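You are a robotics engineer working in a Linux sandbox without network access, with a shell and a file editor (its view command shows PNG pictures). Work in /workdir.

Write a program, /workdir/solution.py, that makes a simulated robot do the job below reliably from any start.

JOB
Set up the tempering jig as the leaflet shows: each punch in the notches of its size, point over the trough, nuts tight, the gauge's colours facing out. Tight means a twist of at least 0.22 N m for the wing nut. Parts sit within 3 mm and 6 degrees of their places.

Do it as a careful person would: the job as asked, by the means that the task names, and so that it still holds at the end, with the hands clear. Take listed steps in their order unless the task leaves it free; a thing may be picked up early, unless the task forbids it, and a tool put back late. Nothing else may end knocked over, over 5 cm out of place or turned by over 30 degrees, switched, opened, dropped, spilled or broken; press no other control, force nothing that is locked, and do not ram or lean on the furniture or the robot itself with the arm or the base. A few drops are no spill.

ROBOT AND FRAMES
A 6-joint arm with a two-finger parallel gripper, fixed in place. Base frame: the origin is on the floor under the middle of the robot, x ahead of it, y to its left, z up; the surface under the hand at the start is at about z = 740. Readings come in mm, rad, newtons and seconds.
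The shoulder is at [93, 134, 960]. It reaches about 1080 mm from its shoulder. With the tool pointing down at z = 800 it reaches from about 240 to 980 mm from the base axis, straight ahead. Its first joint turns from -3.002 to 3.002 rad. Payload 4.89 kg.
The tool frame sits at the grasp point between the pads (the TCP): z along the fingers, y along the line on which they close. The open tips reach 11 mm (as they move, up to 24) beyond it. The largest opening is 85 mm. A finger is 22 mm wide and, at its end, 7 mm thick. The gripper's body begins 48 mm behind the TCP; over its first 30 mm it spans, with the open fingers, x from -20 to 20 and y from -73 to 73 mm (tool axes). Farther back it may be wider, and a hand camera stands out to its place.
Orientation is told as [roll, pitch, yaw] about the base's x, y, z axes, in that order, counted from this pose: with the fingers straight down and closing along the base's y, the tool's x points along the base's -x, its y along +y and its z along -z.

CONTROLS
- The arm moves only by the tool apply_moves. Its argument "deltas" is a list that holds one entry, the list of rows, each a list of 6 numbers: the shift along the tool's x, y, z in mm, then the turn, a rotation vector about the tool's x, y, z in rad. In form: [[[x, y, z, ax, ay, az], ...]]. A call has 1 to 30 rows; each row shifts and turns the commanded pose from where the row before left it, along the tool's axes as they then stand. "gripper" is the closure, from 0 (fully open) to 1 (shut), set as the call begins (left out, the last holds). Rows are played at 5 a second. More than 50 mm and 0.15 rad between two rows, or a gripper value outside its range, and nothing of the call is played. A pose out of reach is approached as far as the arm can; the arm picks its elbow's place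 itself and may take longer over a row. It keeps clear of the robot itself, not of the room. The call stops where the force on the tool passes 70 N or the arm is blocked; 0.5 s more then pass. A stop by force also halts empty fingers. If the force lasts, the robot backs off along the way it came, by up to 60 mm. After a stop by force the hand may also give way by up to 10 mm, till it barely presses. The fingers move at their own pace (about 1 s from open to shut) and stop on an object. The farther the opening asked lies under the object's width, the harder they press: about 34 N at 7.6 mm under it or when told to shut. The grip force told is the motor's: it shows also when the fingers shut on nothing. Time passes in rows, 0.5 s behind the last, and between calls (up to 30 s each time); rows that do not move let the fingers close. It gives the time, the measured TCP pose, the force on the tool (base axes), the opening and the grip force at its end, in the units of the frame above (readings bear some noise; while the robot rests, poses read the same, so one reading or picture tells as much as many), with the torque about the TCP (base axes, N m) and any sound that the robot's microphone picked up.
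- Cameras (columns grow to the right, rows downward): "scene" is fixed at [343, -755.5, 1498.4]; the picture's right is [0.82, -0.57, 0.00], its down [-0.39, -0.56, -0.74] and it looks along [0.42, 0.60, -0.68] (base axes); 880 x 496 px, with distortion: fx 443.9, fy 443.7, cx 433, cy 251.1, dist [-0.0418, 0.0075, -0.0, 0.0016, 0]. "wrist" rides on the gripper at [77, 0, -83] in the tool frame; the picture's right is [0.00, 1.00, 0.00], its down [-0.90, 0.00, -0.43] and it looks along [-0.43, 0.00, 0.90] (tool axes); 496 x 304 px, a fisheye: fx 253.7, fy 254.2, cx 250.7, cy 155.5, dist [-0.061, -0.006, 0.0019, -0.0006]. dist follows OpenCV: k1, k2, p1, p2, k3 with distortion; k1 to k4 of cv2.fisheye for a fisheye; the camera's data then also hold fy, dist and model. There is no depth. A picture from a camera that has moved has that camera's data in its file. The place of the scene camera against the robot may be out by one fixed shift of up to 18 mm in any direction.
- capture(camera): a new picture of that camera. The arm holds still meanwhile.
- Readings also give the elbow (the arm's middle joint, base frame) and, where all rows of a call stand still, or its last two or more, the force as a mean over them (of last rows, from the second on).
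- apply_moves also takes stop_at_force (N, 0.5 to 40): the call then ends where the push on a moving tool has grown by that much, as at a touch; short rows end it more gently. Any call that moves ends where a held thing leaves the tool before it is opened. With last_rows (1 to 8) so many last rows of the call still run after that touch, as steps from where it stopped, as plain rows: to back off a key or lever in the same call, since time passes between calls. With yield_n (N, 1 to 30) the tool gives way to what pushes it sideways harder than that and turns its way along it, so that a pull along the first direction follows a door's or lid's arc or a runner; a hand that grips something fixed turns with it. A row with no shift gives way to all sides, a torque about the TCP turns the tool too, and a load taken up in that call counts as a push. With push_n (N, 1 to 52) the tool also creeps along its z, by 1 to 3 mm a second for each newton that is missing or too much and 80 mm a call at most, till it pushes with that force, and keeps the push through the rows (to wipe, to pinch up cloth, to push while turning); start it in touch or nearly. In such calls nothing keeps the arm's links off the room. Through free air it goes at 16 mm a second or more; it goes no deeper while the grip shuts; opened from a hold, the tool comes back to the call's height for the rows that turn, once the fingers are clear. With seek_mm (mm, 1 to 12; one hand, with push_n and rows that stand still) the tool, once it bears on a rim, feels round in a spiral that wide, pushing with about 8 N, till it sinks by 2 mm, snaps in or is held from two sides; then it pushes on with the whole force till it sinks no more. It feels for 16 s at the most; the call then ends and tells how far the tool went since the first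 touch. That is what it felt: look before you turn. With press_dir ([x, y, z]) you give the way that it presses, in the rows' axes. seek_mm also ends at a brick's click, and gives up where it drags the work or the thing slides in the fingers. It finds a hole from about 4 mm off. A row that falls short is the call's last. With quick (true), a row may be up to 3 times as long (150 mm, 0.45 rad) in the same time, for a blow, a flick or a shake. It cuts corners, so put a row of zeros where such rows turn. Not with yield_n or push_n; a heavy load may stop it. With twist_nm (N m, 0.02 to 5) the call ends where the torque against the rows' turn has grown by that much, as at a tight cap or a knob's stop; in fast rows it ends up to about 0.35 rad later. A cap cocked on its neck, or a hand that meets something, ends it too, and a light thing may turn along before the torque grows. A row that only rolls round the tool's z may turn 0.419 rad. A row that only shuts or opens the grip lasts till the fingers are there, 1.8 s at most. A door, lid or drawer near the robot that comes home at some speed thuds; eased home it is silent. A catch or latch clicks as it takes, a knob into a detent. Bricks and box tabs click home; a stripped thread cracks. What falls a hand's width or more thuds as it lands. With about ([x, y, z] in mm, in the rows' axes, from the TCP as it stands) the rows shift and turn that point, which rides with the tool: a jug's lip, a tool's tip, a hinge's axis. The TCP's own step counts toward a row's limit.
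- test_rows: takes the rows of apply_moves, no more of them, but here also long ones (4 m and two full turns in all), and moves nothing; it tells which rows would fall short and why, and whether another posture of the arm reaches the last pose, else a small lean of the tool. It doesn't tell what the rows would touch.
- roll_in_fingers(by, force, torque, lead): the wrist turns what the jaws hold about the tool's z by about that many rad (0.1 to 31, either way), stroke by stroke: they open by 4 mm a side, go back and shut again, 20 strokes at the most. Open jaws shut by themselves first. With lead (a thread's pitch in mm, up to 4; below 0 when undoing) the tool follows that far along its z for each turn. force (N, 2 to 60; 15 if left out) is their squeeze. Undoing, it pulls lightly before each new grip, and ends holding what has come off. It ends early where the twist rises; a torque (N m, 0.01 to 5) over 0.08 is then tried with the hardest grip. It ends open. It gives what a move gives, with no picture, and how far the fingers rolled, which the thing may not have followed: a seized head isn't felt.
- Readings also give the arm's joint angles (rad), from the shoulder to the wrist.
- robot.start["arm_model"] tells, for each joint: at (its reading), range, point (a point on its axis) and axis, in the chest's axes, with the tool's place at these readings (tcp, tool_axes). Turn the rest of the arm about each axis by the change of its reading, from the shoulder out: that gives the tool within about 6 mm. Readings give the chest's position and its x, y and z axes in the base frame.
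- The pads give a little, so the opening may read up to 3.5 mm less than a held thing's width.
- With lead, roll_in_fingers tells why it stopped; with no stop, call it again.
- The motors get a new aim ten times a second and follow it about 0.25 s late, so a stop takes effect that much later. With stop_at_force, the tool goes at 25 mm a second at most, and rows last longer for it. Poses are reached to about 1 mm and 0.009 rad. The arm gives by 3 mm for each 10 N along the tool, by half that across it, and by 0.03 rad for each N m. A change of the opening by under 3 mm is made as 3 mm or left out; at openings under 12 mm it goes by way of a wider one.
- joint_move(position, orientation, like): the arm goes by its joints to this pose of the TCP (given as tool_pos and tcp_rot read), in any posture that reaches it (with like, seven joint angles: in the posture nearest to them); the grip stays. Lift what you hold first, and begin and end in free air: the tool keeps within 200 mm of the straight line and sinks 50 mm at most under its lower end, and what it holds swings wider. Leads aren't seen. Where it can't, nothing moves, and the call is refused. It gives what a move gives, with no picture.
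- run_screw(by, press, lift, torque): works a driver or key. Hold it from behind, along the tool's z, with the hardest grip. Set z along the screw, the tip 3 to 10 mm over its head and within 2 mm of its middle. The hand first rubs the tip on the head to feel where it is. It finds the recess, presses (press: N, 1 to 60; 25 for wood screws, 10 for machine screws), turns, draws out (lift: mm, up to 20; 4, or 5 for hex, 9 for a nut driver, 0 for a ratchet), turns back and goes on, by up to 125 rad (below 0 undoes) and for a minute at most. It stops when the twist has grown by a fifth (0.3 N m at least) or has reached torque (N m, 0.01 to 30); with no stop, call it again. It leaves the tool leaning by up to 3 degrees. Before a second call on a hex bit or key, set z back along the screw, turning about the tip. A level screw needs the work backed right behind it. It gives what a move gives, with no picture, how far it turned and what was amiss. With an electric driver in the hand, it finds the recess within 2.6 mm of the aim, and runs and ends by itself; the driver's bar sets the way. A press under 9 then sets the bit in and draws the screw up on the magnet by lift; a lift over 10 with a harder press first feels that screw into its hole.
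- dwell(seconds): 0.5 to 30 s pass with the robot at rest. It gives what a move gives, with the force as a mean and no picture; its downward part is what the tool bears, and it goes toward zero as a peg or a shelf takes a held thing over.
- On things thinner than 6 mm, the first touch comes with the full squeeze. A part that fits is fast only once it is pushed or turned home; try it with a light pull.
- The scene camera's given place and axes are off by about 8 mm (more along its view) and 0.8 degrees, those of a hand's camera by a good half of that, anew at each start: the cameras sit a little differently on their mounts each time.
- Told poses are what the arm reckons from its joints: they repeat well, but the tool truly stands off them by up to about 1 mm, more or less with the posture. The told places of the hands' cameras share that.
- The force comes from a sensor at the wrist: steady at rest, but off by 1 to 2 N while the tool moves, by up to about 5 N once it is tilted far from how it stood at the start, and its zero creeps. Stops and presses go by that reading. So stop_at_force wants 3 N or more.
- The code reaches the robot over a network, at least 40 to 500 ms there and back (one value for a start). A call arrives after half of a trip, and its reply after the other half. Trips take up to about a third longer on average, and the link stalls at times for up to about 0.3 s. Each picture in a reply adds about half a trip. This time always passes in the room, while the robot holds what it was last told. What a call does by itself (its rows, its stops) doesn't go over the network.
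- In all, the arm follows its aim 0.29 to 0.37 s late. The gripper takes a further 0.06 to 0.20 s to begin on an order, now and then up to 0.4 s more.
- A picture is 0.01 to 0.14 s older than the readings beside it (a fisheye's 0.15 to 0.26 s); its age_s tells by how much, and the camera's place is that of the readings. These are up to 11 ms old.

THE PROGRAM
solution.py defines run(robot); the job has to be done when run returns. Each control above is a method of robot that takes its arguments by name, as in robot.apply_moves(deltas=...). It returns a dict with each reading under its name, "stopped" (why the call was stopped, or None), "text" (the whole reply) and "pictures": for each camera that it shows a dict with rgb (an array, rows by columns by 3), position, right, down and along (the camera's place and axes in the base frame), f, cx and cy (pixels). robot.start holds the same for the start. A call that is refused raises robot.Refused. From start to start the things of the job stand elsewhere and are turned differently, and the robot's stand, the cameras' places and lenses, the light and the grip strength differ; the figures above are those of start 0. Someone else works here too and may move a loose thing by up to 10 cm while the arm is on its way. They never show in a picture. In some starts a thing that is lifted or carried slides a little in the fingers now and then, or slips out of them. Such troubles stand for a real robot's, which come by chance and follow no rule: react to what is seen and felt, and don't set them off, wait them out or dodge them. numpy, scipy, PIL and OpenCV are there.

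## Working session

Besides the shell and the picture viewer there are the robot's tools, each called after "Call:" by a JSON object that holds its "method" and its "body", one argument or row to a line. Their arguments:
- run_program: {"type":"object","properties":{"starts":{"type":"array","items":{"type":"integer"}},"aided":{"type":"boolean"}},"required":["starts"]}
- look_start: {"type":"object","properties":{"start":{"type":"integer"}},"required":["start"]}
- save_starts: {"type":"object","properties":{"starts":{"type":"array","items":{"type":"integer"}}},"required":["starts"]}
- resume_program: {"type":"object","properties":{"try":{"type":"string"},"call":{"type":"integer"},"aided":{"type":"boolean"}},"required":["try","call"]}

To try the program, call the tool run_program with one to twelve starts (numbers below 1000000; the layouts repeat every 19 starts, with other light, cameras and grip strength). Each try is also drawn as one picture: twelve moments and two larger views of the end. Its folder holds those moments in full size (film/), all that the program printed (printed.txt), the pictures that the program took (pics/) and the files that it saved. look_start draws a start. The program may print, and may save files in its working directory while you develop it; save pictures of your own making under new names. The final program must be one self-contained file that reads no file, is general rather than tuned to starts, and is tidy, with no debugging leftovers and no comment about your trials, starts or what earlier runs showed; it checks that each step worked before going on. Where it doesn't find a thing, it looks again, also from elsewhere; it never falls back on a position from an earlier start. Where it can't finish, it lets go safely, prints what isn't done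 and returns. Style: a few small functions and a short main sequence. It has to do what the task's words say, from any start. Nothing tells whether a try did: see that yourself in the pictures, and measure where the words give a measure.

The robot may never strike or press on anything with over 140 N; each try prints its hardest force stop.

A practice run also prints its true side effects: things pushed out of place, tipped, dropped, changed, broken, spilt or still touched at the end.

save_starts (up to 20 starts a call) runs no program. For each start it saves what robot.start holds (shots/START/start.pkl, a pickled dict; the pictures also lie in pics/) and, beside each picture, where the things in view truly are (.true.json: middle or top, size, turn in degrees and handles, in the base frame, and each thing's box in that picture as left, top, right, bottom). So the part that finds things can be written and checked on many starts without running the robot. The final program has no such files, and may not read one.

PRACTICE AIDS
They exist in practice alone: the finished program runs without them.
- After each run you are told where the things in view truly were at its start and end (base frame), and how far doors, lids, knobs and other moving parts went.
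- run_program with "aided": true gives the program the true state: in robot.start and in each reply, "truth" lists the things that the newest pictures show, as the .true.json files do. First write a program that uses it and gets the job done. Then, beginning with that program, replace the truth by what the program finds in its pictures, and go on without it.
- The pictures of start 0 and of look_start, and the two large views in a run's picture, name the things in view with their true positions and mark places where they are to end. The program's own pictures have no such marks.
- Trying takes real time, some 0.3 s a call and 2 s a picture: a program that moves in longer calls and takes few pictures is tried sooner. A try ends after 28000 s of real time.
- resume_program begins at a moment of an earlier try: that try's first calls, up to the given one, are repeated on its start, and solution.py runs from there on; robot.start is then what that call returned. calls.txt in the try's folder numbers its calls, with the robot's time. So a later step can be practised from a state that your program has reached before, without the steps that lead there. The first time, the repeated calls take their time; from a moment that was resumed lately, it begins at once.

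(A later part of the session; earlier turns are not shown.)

```bash
cd /workdir; ls; cat build.py; wc -l src/*.py; cat src/a_geometry.py src/b_arm.py
```

```text
ba.py
build.py
dev
devlib.py
dv.py
fitjig.py
fitparts.py
geo.py
lib.py
montage.py
ortho.py
pfit.py
pics
runs
shots
show.py
solution.py
src
start0
t1.py
t2.py
t3.py
t4.py
t5.py
t6.py
t7.py
t8.py
t9.py
tmp
vis0.py
import sys,glob
# usage: build.py [module letters] [dev files...]
letters=sys.argv[1]
s=''.join(open(f).read() for f in sorted(glob.glob('src/*.py')) if f[4] in letters or letters=='all')
open('lib.py','w').write(s)
for f in sys.argv[2:]: s+='\n\n'+open(f).read()
open('solution.py','w').write(s)
   84 src/a_geometry.py
   87 src/b_arm.py
  116 src/c_shapes.py
  145 src/d_parts.py
  182 src/e_camera.py
  188 src/f_finding.py
  272 src/g_planning.py
 1074 total
"""Sets up the tempering jig in the order of its leaflet.

Parts are found and measured by fitting edge models to wrist camera pictures. Lengths are in mm, angles in rad,
and a pose is a 4 x 4 matrix in the base frame.
"""
import copy
import functools
import itertools
from dataclasses import dataclass, field, replace

import cv2
import numpy as np
from scipy import ndimage
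from scipy.spatial import ConvexHull, cKDTree
from scipy.spatial.transform import Rotation

PI = np.pi
X, Y, Z = np.eye(3)


class Trouble(Exception):
    """A step did not work."""


# ---------------------------------------------------------------- geometry

def unit(v):
    return v / np.maximum(np.linalg.norm(v, axis=-1, keepdims=True), 1e-9)


def wrap(angle):
    return (angle + PI) % (2 * PI) - PI


def frame(axes, origin):
    pose = np.eye(4)
    pose[:3, :3], pose[:3, 3] = axes, origin
    return pose


def shift(x=0.0, y=0.0, z=0.0):
    return frame(np.eye(3), (x, y, z))


def turn(vector):
    return frame(cv2.Rodrigues(np.asarray(vector, float))[0], 0)


def inverse(pose):
    return frame(pose[:3, :3].T, -pose[:3, :3].T @ pose[:3, 3])


def apply(pose, points):
    return points @ pose[:3, :3].T + pose[:3, 3]


def nudge(change):
    """The pose made of a shift and a rotation vector."""
    return frame(turn(change[3:])[:3, :3], change[:3])


def difference(start, end):
    """Shift and rotation vector from one pose to another, in the axes of the first."""
    step = inverse(start) @ end
    return np.r_[step[:3, 3], Rotation.from_matrix(step[:3, :3]).as_rotvec()]


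def raised(pose, height):
    return shift(z=height) @ pose


def heading(vector):
    return np.arctan2(vector[1], vector[0])


def grid(area, cell):
    (x0, x1), (y0, y1) = area
    return np.stack(np.meshgrid(np.arange(x0, x1, cell), np.arange(y0, y1, cell), indexing='ij'), -1)


def swing(start, end):
    """The smallest rotation vector that takes one direction to another."""
    axis = np.cross(start, end)
    return unit(axis) * np.arctan2(np.linalg.norm(axis), start @ end)


# ---------------------------------------------------------------- arm

DOWN = np.diag([-1.0, 1.0, -1.0, 1.0])
SHOULDER = np.array([60.0, 0.0, 960.0])
UPPER_ARM, FOREARM, WRIST_SIDE, WRIST_LINK, HAND_LENGTH = 425.0, 392.0, 134.0, 100.0, 242.0
ROLL_LIMIT = 2.9


def tool_pose(position, yaw, lean=(0, 0, 0)):
    return shift(*position) @ turn(lean) @ turn(yaw * Z) @ DOWN


def posture(pose):
    """Wrist roll, spare reach, and the places of elbow and wrist joints for a tool pose; None if out of reach."""
    along = pose[:3, 2]
    hand = pose[:3, 3] - HAND_LENGTH * along
    radius = np.hypot(*(hand - SHOULDER)[:2])
    if radius < 220:
        return None
    pan = heading(hand - SHOULDER) - np.arcsin(WRIST_SIDE / radius)
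    ahead, side = np.array([np.cos(pan), np.sin(pan), 0]), np.array([-np.sin(pan), np.cos(pan), 0])
    link = unit(np.cross(along, side))
    wrist = hand - WRIST_LINK * link
    out, up = (wrist - SHOULDER) @ ahead, wrist[2] - SHOULDER[2]
    span = np.hypot(out, up)
    spare = UPPER_ARM + FOREARM - span
    roll = np.arctan2(link @ pose[:3, 1], -link @ pose[:3, 0])
    if spare < 3 or out < 170 or abs(roll) > ROLL_LIMIT or abs(along @ side) > 0.85:
        return None
    rise = np.arctan2(up, out) + np.arccos((span ** 2 + UPPER_ARM ** 2 - FOREARM ** 2) / (2 * span * UPPER_ARM))
    elbow = SHOULDER + 7 * side + UPPER_ARM * (np.cos(rise) * ahead + np.sin(rise) * Z)
    return dict(pan=pan, roll=roll, spare=spare, side=side, link=link, elbow=elbow, wrist=wrist, hand=hand)


def lean_and_yaw(pose):
    """The tool's lean from the vertical, and its yaw counted so that the wrist does not wind past its stop."""
    lean = swing(-Z, pose[:3, 2])
    yaw = heading((turn(-lean) @ pose @ DOWN)[:3, 0])
    hand = pose[:3, 3] - HAND_LENGTH * pose[:3, 2] - SHOULDER
    pan = heading(hand) - np.arcsin(min(1.0, WRIST_SIDE / np.hypot(*hand[:2])))
    link = np.cross(pose[:3, 2], [-np.sin(pan), np.cos(pan), 0])
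    wound = pan - np.arctan2(link @ pose[:3, 1], -link @ pose[:3, 0])
    return lean, wound + wrap(yaw - wound)


def line(start, end, step=45.0):
    """Poses on the straight way from one tool pose to another, without the first."""
    (lean0, yaw0), (lean1, yaw1) = lean_and_yaw(start), lean_and_yaw(end)
    way = end[:3, 3] - start[:3, 3]
    count = int(max(np.linalg.norm(way) / step, (abs(yaw1 - yaw0) + np.linalg.norm(lean1 - lean0)) / 0.14)) + 1
    return [tool_pose(start[:3, 3] + f * way, yaw0 + f * (yaw1 - yaw0), lean0 + f * (lean1 - lean0))
            for f in np.arange(1, count + 1) / count]


class Arm:
    """Moves the tool and keeps the newest readings."""

    def __init__(self, robot):
        self.robot = robot
        self.note(robot.start)

    def note(self, reply):
        self.reply = reply
        self.pose = frame(Rotation.from_euler('xyz', reply['tcp_rot']).as_matrix(), reply['tool_pos']) @ DOWN
        self.width = reply['gripper_width']
        self.force = np.array(reply.get('mean force', reply['wrist_force']), float)

    def play(self, rows, opening=None, **options):
        """Plays rows of tool steps; tells whether they all ran."""
        if opening is not None:
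            options['gripper'] = float(np.clip(1 - opening / 85, 0, 1))
        rows = [[float(value) for value in row] for row in rows]
        for first in range(0, len(rows), 30):
            self.note(self.robot.apply_moves(deltas=[rows[first:first + 30]], **options))
            if self.reply['stopped']:
                return False
        return True

    def follow(self, poses, step=45.0, rest=1, **options):
        """Goes through the poses on straight lines."""
        way = [self.pose]
        for pose in poses:
            way += line(way[-1], pose, step)
        rows = [difference(a, b) for a, b in zip(way, way[1:])]
        return self.play(rows + [np.zeros(6)] * rest, **options)
```

```bash
cd /workdir; cat src/c_shapes.py src/d_parts.py
```

```text
# ---------------------------------------------------------------- shapes

def ring(radius, z, sides=20, x=0.0, y=0.0):
    angles = (np.arange(sides) + 0.5) * 2 * PI / sides
    return np.c_[x + radius * np.cos(angles), y + radius * np.sin(angles), np.full(sides, float(z))]


def rectangle(xs, ys, z):
    return np.array([(xs[i], ys[j], z) for i, j in ((0, 0), (1, 0), (1, 1), (0, 1))], float)


def box(xs, ys, zs):
    return np.array([rectangle(xs, ys, z) for z in zs])


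def lathe(profile, sides=20, x=0.0, y=0.0):
    return np.array([ring(radius, z, sides, x, y) for radius, z in profile])


def prism(outline, half_width):
    return np.array([[(x, y, z) for x, z in outline] for y in (-half_width, half_width)], float)


def span(half, middle=0.0):
    return middle - half, middle + half


def faces_and_edges(solid):
    """Planes of a convex stack of rings, and its edges as two ends and the normals of the two faces that meet."""
    nxt, middle = np.roll(solid, -1, 1), solid.mean((0, 1))
    sides = unit(np.cross(nxt[1:] - solid[:-1], solid[1:] - nxt[:-1]))
    sides *= np.sign(((solid[:-1] - middle) * sides).sum(2, keepdims=True))
    caps = [unit(np.cross(solid[k], nxt[k]).sum(0)) for k in (0, -1)]
    caps = [cap * np.sign(cap @ (solid[k, 0] - middle)) for cap, k in zip(caps, (0, -1))]
    normals = np.concatenate([0 * sides[:1] + caps[0], sides, 0 * sides[:1] + caps[1]])
    around = np.stack([solid, nxt, normals[:-1], normals[1:]], 2)
    along = np.stack([solid[:-1], solid[1:], sides, np.roll(sides, 1, 1)], 2)
    planes, points = np.r_[sides.reshape(-1, 3), caps], np.r_[solid[:-1].reshape(-1, 3), solid[[0, -1], 0]]
    return np.c_[planes, (planes * points).sum(1)], np.r_[around.reshape(-1, 4, 3), along.reshape(-1, 4, 3)]


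class Shape:
    """Convex solids with points along their edges. Rims are outlines of holes, each with its face's normal."""

    def __init__(self, solids, rims=(), step=2.5):
        self.solids = solids
        self.corners = np.concatenate([solid.reshape(-1, 3) for solid in solids])
        self.middle = (self.corners.min(0) + self.corners.max(0)) / 2
        self.radius = np.linalg.norm(self.corners - self.middle, axis=1).max()
        planes, edges = zip(*map(faces_and_edges, solids))
        self.planes, self.first = np.concatenate(planes), np.cumsum([0] + [len(p) for p in planes[:-1]])
        rims = [np.stack([rim, np.roll(rim, -1, 0), 0 * rim + normal, 0 * rim - normal], 1) for rim, normal in rims]
        edges = np.concatenate(list(edges) + rims)
        counts = np.maximum(1, np.round(np.linalg.norm(edges[:, 1] - edges[:, 0], axis=1) / step)).astype(int)
        start, end, left, right = np.repeat(edges, counts, 0).transpose(1, 0, 2)
        points = start + np.concatenate([(np.arange(n) + 0.5) / n for n in counts])[:, None] * (end - start)
        across = 0.3 * (left - right)
        seam = (self.holds(points + across) | self.holds(points - across)) & (abs((left * right).sum(1)) < 0.3)
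        keep = ~seam | self.holds(points + 0.3 * (left + right))
        self.points, self.tangents, self.left, self.right = points[keep], unit(end - start)[keep], left[keep], right[keep]
        self.sharp = (self.left * self.right).sum(1) < 0.8

    def cloud(self):
        """Points on the edges and throughout the body."""
        lattice = np.mgrid[tuple(slice(low + 1, high, max(7, self.radius / 22))
                                 for low, high in zip(self.corners.min(0), self.corners.max(0)))].reshape(3, -1).T
        return np.r_[self.points, self.corners, lattice[self.depth(lattice) > (-4 if self.radius > 200 else 0)]]

    def depth(self, points):
        """How far points lie inside the shape; below zero outside."""
        return -np.maximum.reduceat(points @ self.planes[:, :3].T - self.planes[:, 3], self.first, 1).min(1)

    def holds(self, points):
        return self.depth(points) > 0

    def hides(self, points, eye):
        slope = unit(eye - points) @ self.planes[:, :3].T
        cut = (self.planes[:, 3] - 0.25 - points @ self.planes[:, :3].T) / np.where(abs(slope) < 1e-9, 1e-9, slope)
        enter = np.maximum.reduceat(np.where(slope <= -1e-9, cut, -1e9), self.first, 1)
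        leave = np.minimum.reduceat(np.where(slope > -1e-9, cut, 1e9), self.first, 1)
        return ((enter < leave) & (leave > 0)).any(1)

    def facing(self, eye):
        """Indices of the points on outlines and creases that face the eye, and which of them are on outlines."""
        left, right = (((eye - self.points) * normals).sum(1) > 0 for normals in (self.left, self.right))
        index = np.flatnonzero((left != right) | (left & right & self.sharp))
        return index, (left != right)[index]


@functools.lru_cache(None)
def hand_boxes(opening):
    """Middles and half sizes of boxes in tool axes: four round the body and camera, then five round each finger."""
    side, tip = opening / 2, tip_length(opening)
    limits = [((-20, 20), (-50, 50), (-82, -48)), ((-40, 40), (-42, 42), (-205, -78)),
              ((38, 102), (-20, 20), (-137, -78)), ((-57, -35), (-20, 20), (-137, -83))]
    for sign in (-1, 1):
        limits += [(xs, sorted(sign * np.array(ys)), zs) for xs, ys, zs in (
            ((-11, 11), (side, side + 7.5), (tip - 39, tip)),
            ((-7.5, 7.5), (side + 7, side + 12), (tip - 39, tip - 9)),
            ((-19.5, 19.5), (side + 1, side + 15), (-60, tip - 37)),
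            ((-14, 14), (side + 12, side + 33), (-60, tip - 41)),
            ((-14, 14), (30, 62 + 0.13 * opening), (-82, tip - 60)))]
    limits = np.array(limits, float)
    return limits.mean(2), np.diff(limits)[..., 0] / 2


def tip_length(opening):
    """How far the finger tips reach past the TCP."""
    return np.sqrt(57.15 ** 2 - (opening / 2 - 4.9) ** 2) - 33.2


def box_corners(middles, halves):
    return middles[:, None] + halves[:, None] * np.array(list(itertools.product((-1, 1), repeat=3)))


# ---------------------------------------------------------------- the jig and its parts
# The jig's origin lies on the table under the plate's middle, x towards its back wall.

TABLE, PLATE = 740.0, 10.0
STUD_X, STUD_Y, STUD_TOP, PIN_X, PIN_Y, PIN_TOP, POST_TOP = 30.0, 135.0, 89.0, 71.8, 131.0, 75.0, 54.3
TROUGH_X, STEEL_X, COPPER_X, GAUGE_X, WALL_X = -42.0, 13.0, 57.0, -87.0, 87.8
COMB_TOP, PUNCH_TOP, BAR_LEVEL = 45.0, 52.5, 53.0
PUNCHES = {'small punch': (16, 120, 95), 'medium punch': (19, 125, 57), 'large punch': (22, 130, 19)}


def jig_shape():
    solids = [box(span(99.2), span(149.3), (0, PLATE)), box((WALL_X, WALL_X + 3.9), span(114.2), (PLATE, 50.3))]
    pockets = ((TROUGH_X, 28.0, 110.8, 12.0, 15.3, 3.2), (STEEL_X, 5.9, 115.3, 11.5, 26.0, 4.0),
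               (COPPER_X, 10.4, 115.3, 11.5, 34.1, 4.1), (GAUGE_X, 6.7, 60.6, 7.9, 19.4, 3.6))
    for side in (-1, 1):
        for x, half, end, leg, top, wall in pockets:
            solids.append(box(span(half + wall, x), (side * end, side * (end + wall)), (PLATE, top)))
            solids += [box((x + s * half, x + s * (half + wall)), (side * (end - leg), side * end), (PLATE, top))
                       for s in (-1, 1)]
        solids += [lathe([(3.9, PLATE), (3.9, STUD_TOP - 1.2), (2.9, STUD_TOP + 0.3)], 14, STUD_X, side * STUD_Y),
                   lathe([(7.7, PLATE), (7.7, POST_TOP)], 14, PIN_X, side * PIN_Y),
                   lathe([(3.4, POST_TOP), (3.4, PIN_TOP - 4), (1.9, PIN_TOP)], 12, PIN_X, side * PIN_Y)]
    return Shape(solids, step=4)


def comb_shape(width, height):
    notches = sorted((side * place, size) for size, _, place in PUNCHES.values() for side in (-1, 1))
    solids, start = [], [(-115, height), (-115, 0)]
    for place, size in notches:
        left, right = span(size / 2 + 0.85, place)
        solids.append(prism(start + [(left, 0), (left, height - 4.3), (left - 1.6, height)], width / 2))
        solids.append(box((left, right), span(width / 2), (0, height - size + PUNCH_TOP - COMB_TOP)))
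        start = [(right + 1.6, height), (right, height - 4.3), (right, 0)]
    return Shape(solids + [prism(start + [(115, 0), (115, height)], width / 2)], step=3.5)


def punch_shape(size, length):
    """The origin is the middle of the axis, and the point lies towards x."""
    radius, end = size / 2, length / 2
    shank = lathe([(0.65 * radius, -end), (1.082 * radius, 12 - end), (1.082 * radius, end - 38),
                   (0.97 * radius, end - 29)], 8)
    point = lathe([(0.94 * radius, end - 29), (0.63 * radius, end - 14.5), (0.5, end)], 10)
    return Shape([shank[..., [2, 0, 1]], point[..., [2, 0, 1]]], step=3)


def trough_shape():
    walls = [box(span(110), span(1.5, side * 25.5), (0, 16.5)) for side in (-1, 1)]
    ends = [box(span(1.5, side * 108.5), span(24), (0, 16.5)) for side in (-1, 1)]
    return Shape(walls + ends + [box(span(107), span(24), (0, 2))], step=4)


def tube_shape(radius, height):
    return Shape([lathe([(radius, 0), (radius, height)], 24)], [(ring(4.0, height, 12), Z), (ring(4.0, 0, 12), -Z)], 2)


def bar_shape():
    return Shape([box(span(150), span(11), (0, 7)), box(span(24.3), span(5.3), (7, 21))],
                 [(ring(4.6, 7, 12, side * STUD_Y), Z) for side in (-1, 1)], 3.5)


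def cover_shape():
    holes = [(ring(3.85, 12, 12, side * PIN_Y), Z) for side in (-1, 1)] + [(ring(3.1, 32, 12), Z)]
    return Shape([box(span(145), span(20), (0, 12)), lathe([(9.7, 12), (9.7, 32)])], holes, 3.5)


def nut_shape():
    """The bore lies along z and the wings along x."""
    wing = np.array([(7.3, 3), (19.5, 14.5), (19.5, 21.5), (13.2, 21.9), (7.3, 13.3)])
    return Shape([lathe([(7.8, 0), (7.8, 12.7)], 16)] + [prism(wing * (side, 1), 1.3) for side in (-1, 1)],
                 [(ring(3.8, 12.7, 12), Z), (ring(3.8, 0, 12), -Z)], 1.5)


def thermometer_shape():
    """The origin is the middle of the dial's face, and the stem lies towards z."""
    return Shape([lathe([(22.1, 0), (22.1, 10)], 28), lathe([(6.5, 10), (6.5, 18)], 12),
                  lathe([(2.75, 18), (2.75, 53), (1.0, 57)], 10)], step=2)


def leaflet_shape():
    sheet = prism([(-85, 0), (44, 264), (46, 263), (-82.7, 0)], 210)
    return Shape([solid[..., [1, 0, 2]] for solid in (sheet, box((-82, 85), span(210), (0, 2)))], step=8)


GREY, RED, YELLOW, PALE = range(4)


@dataclass(eq=False)
class Kind:
    """A sort of thing. A rest is a way to lie on the table: a turn, how many yaws look alike (0 for all), and the
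    height at which its outline shows best."""
    name: str
    count: int
    shape: Shape
    tint: int
    rests: list

    @property
    def stage(self):
        """Fixtures are sought first, then the parts from long to small."""
        return 0 if self in FIXTURES else 1 + (self.shape.radius < 100) + (self.shape.radius < 40)

    def resting(self, rest, x, y, yaw, table):
        pose = turn(yaw * Z) @ turn(self.rests[rest][0])
        return shift(x, y, table - apply(pose, self.shape.corners)[:, 2].min()) @ pose


UPRIGHT, ON_SIDE, STEM_DOWN = 0 * X, PI / 2 * X, (PI / 2 + np.arctan2(21.0, 47.0)) * X
JIG = Kind('jig', 1, jig_shape(), GREY, [(UPRIGHT, 1, 8)])
LEAFLET = Kind('leaflet', 1, leaflet_shape(), GREY, [(UPRIGHT, 1, 8)])
RACK = Kind('rack', 1, Shape([box(span(128.5), span(40.4), (0, 39))], step=4), PALE, [(UPRIGHT, 2, 40)])
PICKETS = Kind('pickets', 1, Shape([box(span(110), span(14), (39, 212))], step=6), GREY, [])
BLOCK = Kind('block', 1, Shape([box(span(30.2), span(30.2), (0, 45.4))]), PALE, [(UPRIGHT, 4, 40)])
FIXTURES = [LEAFLET, RACK, BLOCK]
KINDS = {kind.name: kind for kind in (
    Kind('trough', 1, trough_shape(), GREY, [(UPRIGHT, 2, 8)]),
    Kind('cover', 1, cover_shape(), PALE, [(UPRIGHT, 2, 8)]),
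    Kind('bar', 1, bar_shape(), RED, [(UPRIGHT, 2, 8)]),
    Kind('copper comb', 1, comb_shape(20, 19), RED, [(UPRIGHT, 2, 8)]),
    Kind('brick', 1, Shape([box(span(115), span(10), (0, 16))], step=3.5), GREY, [(UPRIGHT, 2, 8)]),
    Kind('steel comb', 1, comb_shape(11, 35), GREY, [(UPRIGHT, 2, 24)]),
    Kind('gauge', 1, Shape([box(span(60), span(6), (0, 27.5))]), GREY, [(UPRIGHT, 2, 24)]),
    *(Kind(name, 2, punch_shape(size, length), GREY, [(UPRIGHT, 1, 8)]) for name, (size, length, _) in PUNCHES.items()),
    Kind('thermometer', 1, thermometer_shape(), GREY, [(UPRIGHT, 0, 8), (ON_SIDE, 1, 24), (STEM_DOWN, 1, 24)]),
    Kind('nut', 2, nut_shape(), GREY, [(UPRIGHT, 2, 8), (ON_SIDE, 1, 8)]),
    Kind('sleeve', 2, tube_shape(9, 43), GREY, [(UPRIGHT, 0, 40)]),
    Kind('collar', 2, tube_shape(11.5, 9), YELLOW, [(UPRIGHT, 0, 8)]))}
NUT, GAUGE, THERMOMETER = KINDS['nut'], KINDS['gauge'], KINDS['thermometer']


@dataclass(eq=False)
class Thing:
    kind: Kind
    pose: np.ndarray
    merit: float = 0.0
    placed: bool = False

    @property
    def model(self):
        return self.kind.shape, self.pose

    @property
    def middle(self):
        return apply(self.pose, self.kind.shape.middle)
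```

```bash
cd /workdir; cat src/e_camera.py src/f_finding.py
```

```text
# ---------------------------------------------------------------- camera and edge fitting

ON_TABLE = (8, 8, 0.01, 1e-4, 1e-4, 0.2)
COARSE = (7, 5, 3, 2, 2)
FINE = (4, 3, 2, 2, 2)


@dataclass
class Camera:
    """What is learnt about the wrist camera: a correction of its told place, and the colour it gives the table."""
    mount: np.ndarray = field(default_factory=lambda: np.zeros(6))
    wood: np.ndarray = None


class Picture:
    """A wrist camera picture, with a mask of the pixels that may be used."""

    def __init__(self, shot, tool, opening, camera):
        left, _, right = np.linalg.svd(np.array([shot['right'], shot['down'], shot['along']], float).T)
        self.told = frame(left @ right, shot['position'])
        self.tool, self.opening, self.camera = tool, opening, camera
        self.scale, self.centre = np.array([shot['f'], shot['fy']]), np.array([shot['cx'], shot['cy']])
        self.lens = np.r_[shot['dist'][::-1], 1]
        self.rgb = shot['rgb']
        self.tones = cv2.GaussianBlur(np.sqrt(self.rgb.astype(np.float32) / 255), (0, 0), 0.6)
        self.usable = self.clear_of_hand()
        self.cache = {}

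    @property
    def pose(self):
        return self.told @ nudge(self.camera.mount)

    def project(self, points):
        pose = self.pose
        local = (points - pose[:3, 3]) @ pose[:3, :3]
        off = np.hypot(local[..., 0], local[..., 1])
        angle = np.minimum(np.arctan2(off, local[..., 2]), 1.5)
        stretch = angle * np.polyval(self.lens, angle ** 2) / np.maximum(off, 1e-9)
        return local[..., :2] * stretch[..., None] * self.scale + self.centre

    def clear_of_hand(self):
        usable = np.zeros(self.rgb.shape[:2], np.uint8)
        cv2.circle(usable, tuple(int(c) for c in self.centre), int(0.95 * self.scale[0]), 1, -1)
        usable[:3] = usable[-3:] = usable[:, :3] = usable[:, -3:] = 0
        middles, halves = hand_boxes(self.opening)
        for corners in box_corners(middles[4:], halves[4:] + 1.0):
            outline = cv2.convexHull(self.project(apply(self.tool, corners)).astype(np.int32))
            cv2.fillConvexPoly(usable, outline, 0)
        return usable

    def silhouette(self, shape, pose):
        mask = np.zeros_like(self.usable)
        for solid in shape.solids:
            edges = [np.linspace(solid, np.roll(solid, 1, axis), 2 + int(shape.radius / 40)) for axis in (0, 1)]
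            pixels = self.project(apply(pose, np.reshape(edges, (-1, 3))))
            cv2.fillConvexPoly(mask, cv2.convexHull(np.round(pixels).astype(np.int32)), 1)
        return mask

    def without(self, things):
        """The same picture with the things masked out."""
        rest = copy.copy(self)
        for thing in things:
            if self.shows(self.project(apply(thing.pose, thing.kind.shape.points[::9]))).any():
                rest.usable = rest.usable & ~cv2.dilate(self.silhouette(*thing.model), np.ones((3, 3)))
        return rest

    def sample(self, image, pixels, blend=cv2.INTER_LINEAR):
        pixels = np.atleast_3d(pixels.T).T.astype(np.float32) if pixels.ndim == 2 else pixels.astype(np.float32)
        return cv2.remap(image, pixels[..., 0], pixels[..., 1], blend)

    def shows(self, pixels):
        u, v = np.moveaxis(np.round(pixels).astype(int), -1, 0)
        return self.usable[np.clip(v, 0, self.usable.shape[0] - 1), np.clip(u, 0, self.usable.shape[1] - 1)] > 0


def unhidden(points, eye, others):
    """Which points no other (shape, pose) hides from the eye."""
    free, sight = np.ones(len(points), bool), unit(points - eye)
    for shape, pose in others:
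        offset = apply(pose, shape.middle) - eye
        near = free & (offset @ offset - (sight @ offset) ** 2 < shape.radius ** 2)
        if near.any():
            back = inverse(pose)
            free[near] = ~shape.hides(apply(back, points[near]), apply(back, eye))
    return free


def visible_edges(picture, shape, pose, others):
    """Indices of a shape's edge points that the picture shows, and which of them are on outlines."""
    eye = picture.pose[:3, 3]
    index, outline = shape.facing(apply(inverse(pose), eye))
    points = apply(pose, shape.points[index])
    keep = picture.shows(picture.project(points))
    keep[keep] = unhidden(points[keep], eye, [(shape, pose), *others])
    return index[keep], outline[keep]


def common_slide(slopes, across, slide):
    """The offsets across the edges that belong to the one shift in the picture with most edge strength."""
    offsets = grid((span(slide), span(slide)), 1.0).reshape(-1, 2) @ across[::2].T
    columns = np.clip(np.round(2 * offsets).astype(int) + slopes.shape[1] // 2, 0, slopes.shape[1] - 1)
    best = slopes[::2][np.arange(offsets.shape[1]), columns].sum(1).argmax()
    return across @ grid((span(slide), span(slide)), 1.0).reshape(-1, 2)[best]


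def match_edges(picture, shape, pose, index, reach, slide=0):
    """Seeks a picture edge across each model edge, within reach of a common slide (both in pixels). Gives the points,
    their pixels per mm, offsets and strengths."""
    points, tangents = apply(pose, shape.points[index]), shape.tangents[index] @ pose[:3, :3].T
    sideways = unit(np.cross(points - picture.pose[:3, 3], tangents))
    pixels, ahead, aside = picture.project(np.stack([points, points + 0.5 * tangents, points + sideways]))
    along = unit(ahead - pixels)
    across = along @ np.array([[0.0, 1.0], [-1.0, 0.0]])
    steps = np.arange(-reach - slide - 1, reach + slide + 1.01, 0.5)
    scan = pixels[:, None] + steps[:, None] * across[:, None]
    profile = sum(picture.sample(picture.tones, scan + k * along[:, None], cv2.INTER_CUBIC) for k in (-1.2, 0, 1.2)) / 3
    slope = np.linalg.norm(profile[:, 2:] - profile[:, :-2], axis=2)
    merit = np.sqrt(np.minimum(slope[:, 1:-1], 0.08)) * picture.shows(scan[:, 2:-2])
    expected = common_slide(merit, across, slide)[:, None] if slide else 0
    merit *= (slope[:, 1:-1] >= slope[:, 2:]) & (slope[:, 1:-1] > slope[:, :-2]) & (abs(steps[2:-2] - expected) < reach)
    best, rows = (merit * np.exp(-2 * ((steps[2:-2] - expected) / reach) ** 2)).argmax(1), np.arange(len(points))
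    before, top, after = slope[rows, best], slope[rows, best + 1], slope[rows, best + 2]
    offsets = steps[best + 2] + 0.25 * np.clip((before - after) / np.minimum(before - 2 * top + after, -1e-6), -2, 2)
    strength = np.clip((top - 0.012) / 0.03, 0, 1) * (merit.max(1) > 0)
    return points, sideways * ((aside - pixels) * across).sum(1, keepdims=True), offsets, strength


def motion_rows(points, gains, pose):
    """How far edge points move in the picture for a shift and a turn in the axes of a pose."""
    return np.c_[gains @ pose[:3, :3], np.cross(points - pose[:3, 3], gains) @ pose[:3, :3]]


def robust_step(rows, offsets, strength, reach, spread, moved):
    """A least squares step that discounts stray matches and keeps the whole change within the prior spread."""
    step, prior = np.zeros(len(spread)), 1 / np.square(spread)
    for _ in range(6):
        weights = strength / (1 + (4 * (rows @ step - offsets) / reach) ** 2) / reach ** 2
        step = np.linalg.solve(rows.T @ (rows * weights[:, None]) + np.diag(prior),
                               rows.T @ (weights * offsets) - prior * moved)
    return step


def fit(shape, pose, pictures, spread=ON_TABLE, reaches=FINE, others=(), axes=None, slide=0):
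    """Moves a shape onto its edges in the pictures. Gives its pose and the share of its outline that is there."""
    axes = np.eye(3) if axes is None else axes
    moved, support = np.zeros(6), 0.0
    for count, reach in enumerate(reaches):
        if count % 2 == 0:
            seen = [(picture, *visible_edges(picture, shape, pose, others)) for picture in pictures]
            seen = [view for view in seen if len(view[1])]
        if sum(len(index) for _, index, _ in seen) < 10:
            return pose, 0.0
        matches = [match_edges(picture, shape, pose, index, reach, slide) for picture, index, _ in seen]
        points, gains, offsets, strength = map(np.concatenate, zip(*matches))
        pivot = frame(axes, apply(pose, shape.middle))
        rows = motion_rows(points, gains, pivot)
        step = robust_step(rows, offsets, strength, reach + slide / 2, spread, moved)
        moved, slide = moved + step, 0
        pose = pivot @ nudge(step) @ inverse(pivot) @ pose
        weights = np.where(np.concatenate([outline for _, _, outline in seen]), 1.0, 0.3)
        support = np.average(strength * np.exp(-(rows @ step - offsets) ** 2), weights=weights)
    return pose, support


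def calibrate(shape, pose, pictures, others=()):
    """Fits the camera's mount along with a fixed shape seen from all round. Gives the shape's pose."""
    mount, moved = pictures[0].camera.mount, np.zeros(12)
    spread = np.array([8, 8, 8, 0.015, 0.015, 0.015, 10, 10, 2, 0.002, 0.002, 0.05])
    for reach, slide in ((3, 18), (3, 10), (3, 6), (3, 0), (3, 0), (2, 0), (2, 0)):
        blocks = []
        for picture in pictures:
            index, _ = visible_edges(picture, shape, pose, others)
            points, gains, offsets, strength = match_edges(picture, shape, pose, index, reach, slide)
            blocks.append((np.c_[-motion_rows(points, gains, picture.pose), motion_rows(points, gains, pose)],
                           offsets, strength))
        step = robust_step(*map(np.concatenate, zip(*blocks)), reach + slide / 2, spread, moved)
        moved += step
        mount += step[:6]
        pose = pose @ nudge(step[6:])
    return pose


# ---------------------------------------------------------------- finding things

AREA, CELL = ((180, 1140), (-900, 640)), 2.0


def ramp(values, low, high):
    return np.clip((values - low) / (high - low), 0, 1)


def colours(picture):
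    """Per pixel, lightness, warmth and greenness on a log scale."""
    red, green, blue = cv2.split(np.log(cv2.GaussianBlur(picture.rgb.astype(np.float32), (0, 0), 0.8) + 6))
    return np.dstack([(red + green + blue) / 3, red - blue, green - (red + blue) / 2])


def commonest_wood(pictures):
    pixels = np.concatenate([colours(picture)[::4, ::4][picture.usable[::4, ::4] > 0] for picture in pictures])
    pixels = pixels[pixels[:, 0] > np.median(pixels[:, 0]) - 0.3]
    return np.median(pixels[pixels[:, 1] > np.percentile(pixels[:, 1], 75) - 0.12], 0)


def tints(picture):
    """Per pixel, how much it is grey, red, yellow or pale wood, judged against the table round it."""
    if 'tints' not in picture.cache:
        colour, wood, usable = colours(picture), picture.camera.wood, picture.clear_of_hand()[::4, ::4]
        small = cv2.GaussianBlur(colour, (0, 0), 1.2)[::4, ::4]
        weight = usable * np.exp(-np.square((small - wood) / (0.9, 0.12, 0.05)).sum(2))
        for _ in range(4):
            total = cv2.GaussianBlur(np.dstack([small, 1 + 0 * weight]) * weight[..., None], (0, 0), 8)
            local = (total[..., :3] + 1e-3 * wood) / (total[..., 3:] + 1e-3)
            local = np.clip(local, wood - (2, 0.07, 0.03), wood + (2, 0.1, 0.03))
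            change = small - local
            change[..., 0] = np.maximum(change[..., 0], -0.3 * change[..., 0])
            weight = usable * np.exp(-np.square(change / (0.2, 0.12, 0.04)).sum(2))
        light, warm, leaf = cv2.split(colour - cv2.resize(local, colour.shape[1::-1]).astype(np.float32))
        grey = ramp(-warm, 0.1, 0.25)
        picture.cache['tints'] = np.dstack([
            grey, ramp(warm, 0.1, 0.3) * ramp(-leaf, 0.01, 0.06),
            np.maximum(ramp(leaf, 0.04, 0.1), ramp(light, 0.25, 0.5) * grey),
            ramp(light, 0.12, 0.3) * ramp(leaf, -0.06, -0.03)]).astype(np.float32)
    return picture.cache['tints']


def tint_map(pictures, area, height):
    """The pictures' tints laid onto a level plane and blended; near views count most."""
    places = grid(area, CELL)
    points = np.dstack([places, np.full(places.shape[:2], height)])
    total, weights = 0, 1e-4
    for picture in pictures:
        pixels = picture.project(points)
        weight = picture.shows(pixels) * (200 / np.linalg.norm(points - picture.pose[:3, 3], axis=2)) ** 6
        total, weights = total + picture.sample(tints(picture), pixels) * weight[..., None], weights + weight
    return (total / weights[..., None]).astype(np.float32)


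class Table:
    """The table's height, and its outline round the largest stretch of bare wood."""

    def __init__(self, pictures, height):
        self.height = height
        labels, _ = ndimage.label(ndimage.binary_opening(tint_map(pictures, AREA, height)[..., GREY] < 0.25, iterations=4))
        self.outline = ConvexHull(grid(AREA, CELL)[labels == 1 + np.bincount(labels.ravel())[1:].argmax()]).equations

    def narrow(self, centre, radius):
        """Leaves only the part of the table round a centre."""
        outward = ring(1, 0, 16)[:, :2]
        self.outline = np.r_[self.outline, np.c_[outward, -radius - outward @ centre[:2]]]

    def bears(self, points, margin=0.0):
        return (points[..., :2] @ self.outline[:, :2].T + self.outline[:, 2]).max(-1) < -margin


def footprint(kind, pose):
    """A filter that answers to the kind's footprint with bare table round it."""
    solids = [apply(pose, solid.reshape(-1, 3))[:, :2] / CELL for solid in kind.shape.solids]
    half = np.ceil(np.max([abs(solid).max(0) for solid in solids], 0)).astype(int) + 6
    inside = np.zeros(4 * (2 * half + 1), np.uint8)
    for solid in solids:
        cv2.fillConvexPoly(inside, cv2.convexHull(np.round(4 * (solid + half) + 1.5).astype(np.int32)[:, ::-1]), 1)
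    apart = cv2.distanceTransform(1 - inside, cv2.DIST_L2, 3) * CELL / 4
    border = (apart > 2) & (apart < 10)
    weights = (inside / inside.sum() - 0.8 * border / border.sum()).astype(np.float32)
    return cv2.resize(weights, None, fx=0.25, fy=0.25, interpolation=cv2.INTER_AREA) * 16


def guesses(kind, maps, area, table):
    """Poses at which the kind's footprint matches the tint maps best."""
    found, on_table = [], table.bears(grid(area, CELL), 10)
    for rest, (_, alike, level) in enumerate(kind.rests):
        tint = maps[level][..., kind.tint] * (on_table | (kind in FIXTURES))
        count = int(np.clip(PI * kind.shape.radius / 3, 24, 120) / alike) if alike else 1
        yaws = np.arange(count) * 2 * PI / max(alike, 1) / count
        best, index = np.full(tint.shape, -1.0, np.float32), np.zeros(tint.shape, np.uint8)
        for number, yaw in enumerate(yaws):
            match = cv2.filter2D(tint, -1, footprint(kind, kind.resting(rest, 0, 0, yaw, 0)))
            index[match > best] = number
            best = np.maximum(best, match)
        peaks = np.argwhere((best == ndimage.maximum_filter(best, 9)) & (best > 0.2) & on_table)
        turns = 1 if alike != 1 else 12 if kind.name == 'thermometer' else 2
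        for i, j in sorted(peaks, key=lambda peak: -best[tuple(peak)])[:8 if turns > 2 else 20]:
            found += [kind.resting(rest, area[0][0] + i * CELL, area[1][0] + j * CELL,
                                   yaws[index[i, j]] + 2 * PI * k / turns, table.height) for k in range(turns)]
    return found


def nearest_views(pictures, kind, pose, count=4):
    """The pictures that show a thing best."""
    points = apply(pose, kind.shape.points[::7])
    worth = [np.mean(picture.shows(picture.project(points)) / np.linalg.norm(points - picture.pose[:3, 3], axis=1) ** 2)
             for picture in pictures]
    return [pictures[i] for i in np.argsort(worth)[::-1][:count] if worth[i] > 0.3 * max(worth)]


def tint_contrast(kind, pose, pictures):
    """How much more the kind's tint shows on a thing than just outside it."""
    inner, outer = [], []
    for picture in pictures:
        mask, tint = picture.silhouette(kind.shape, pose), tints(picture)[..., kind.tint]
        border = cv2.dilate(mask, np.ones((9, 9))) - cv2.dilate(mask, np.ones((3, 3)))
        inner.append(tint[mask & picture.usable > 0])
        outer.append(tint[border & picture.usable > 0])
    inner, outer = np.concatenate(inner), np.concatenate(outer)
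    return inner.mean() - 0.7 * outer.mean() if len(inner) and len(outer) else 0.0


def judge(kind, pose, pictures, reaches=COARSE, slide=0):
    """Fits a kind to the pictures from a first guess and rates the result."""
    views = nearest_views(pictures, kind, pose)
    points = apply(pose, kind.shape.points[::7])
    if sum(view.shows(view.project(points)).mean() for view in views) < 0.3 * min(len(pictures), 3):
        return Thing(kind, pose)
    rise, roll, pitch = {'nut': (0.3, 0.15, 0.03), 'thermometer': (3, 0.15, 0.15)}.get(kind.name, (0.3, 1e-4, 1e-4))
    axes = turn(heading(pose[:3, 2]) * Z)[:3, :3]
    pose, support = fit(kind.shape, pose, views, (8, 8, rise, roll, pitch, 0.3), reaches, (), axes, slide)
    return Thing(kind, pose, support * np.sqrt(max(tint_contrast(kind, pose, views), 0)))


def polish(thing, pictures):
    """Fits again from guesses shifted along the thing, for as long as that helps."""
    while True:
        best = max((judge(thing.kind, thing.pose @ shift(share * thing.kind.shape.radius), pictures)
                    for share in (-0.15, -0.07, 0, 0.07, 0.15)), key=lambda other: other.merit)
        if best.merit < thing.merit + 0.02:
            return thing
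        thing = best


def overlaps(first, second):
    if np.linalg.norm(first.middle - second.middle) > first.kind.shape.radius + second.kind.shape.radius:
        return False
    for a, b in ((first, second), (second, first)):
        points = np.r_[a.kind.shape.points[::3], [a.kind.shape.middle]]
        if np.mean(b.kind.shape.depth(apply(inverse(b.pose) @ a.pose, points)) > -1.5) > 0.12:
            return True
    return False


def find(wanted, pictures, area, table, known):
    """Finds up to the wanted number of each kind in an area of the table, apart from the things that are known."""
    found = []
    for stage in sorted({kind.stage for kind in wanted}):
        kinds, tried = [kind for kind in wanted if kind.stage == stage], []
        views = [picture.without(known + found) for picture in pictures]
        maps = {level: tint_map(views, area, table.height + level) for level in {r[2] for k in kinds for r in k.rests}}
        for kind in kinds:
            first = sorted((judge(kind, pose, views) for pose in guesses(kind, maps, area, table)), key=lambda t: -t.merit)
            tried += [polish(thing, views) for thing in first[:4]] + first[4:]
        for thing in sorted(tried, key=lambda thing: -thing.merit):
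            room = wanted[thing.kind] > sum(other.kind is thing.kind for other in found)
            if thing.merit > 0.25 and room and not any(overlaps(thing, other) for other in known + found):
                found += [thing] + [Thing(PICKETS, thing.pose, 1.0)] * (thing.kind is RACK)
    return found


def find_jig(pictures):
    """Finds the jig before the camera's mount is known, and corrects the mount roughly."""
    mount, tried = pictures[0].camera.mount, []
    for pose in guesses(JIG, {8: tint_map(pictures, AREA, TABLE + 8)}, AREA, Table(pictures, TABLE))[:6]:
        views = nearest_views(pictures, JIG, pose, 8)
        mount[:] = 0
        pose = calibrate(JIG.shape, pose, views)
        tried.append((judge(JIG, pose, views, FINE), mount.copy()))
    if not tried or max(jig.merit for jig, _ in tried) < 0.25:
        raise Trouble('the jig is not in sight')
    jig, mount[:] = max(tried, key=lambda attempt: attempt[0].merit)
    return jig
```

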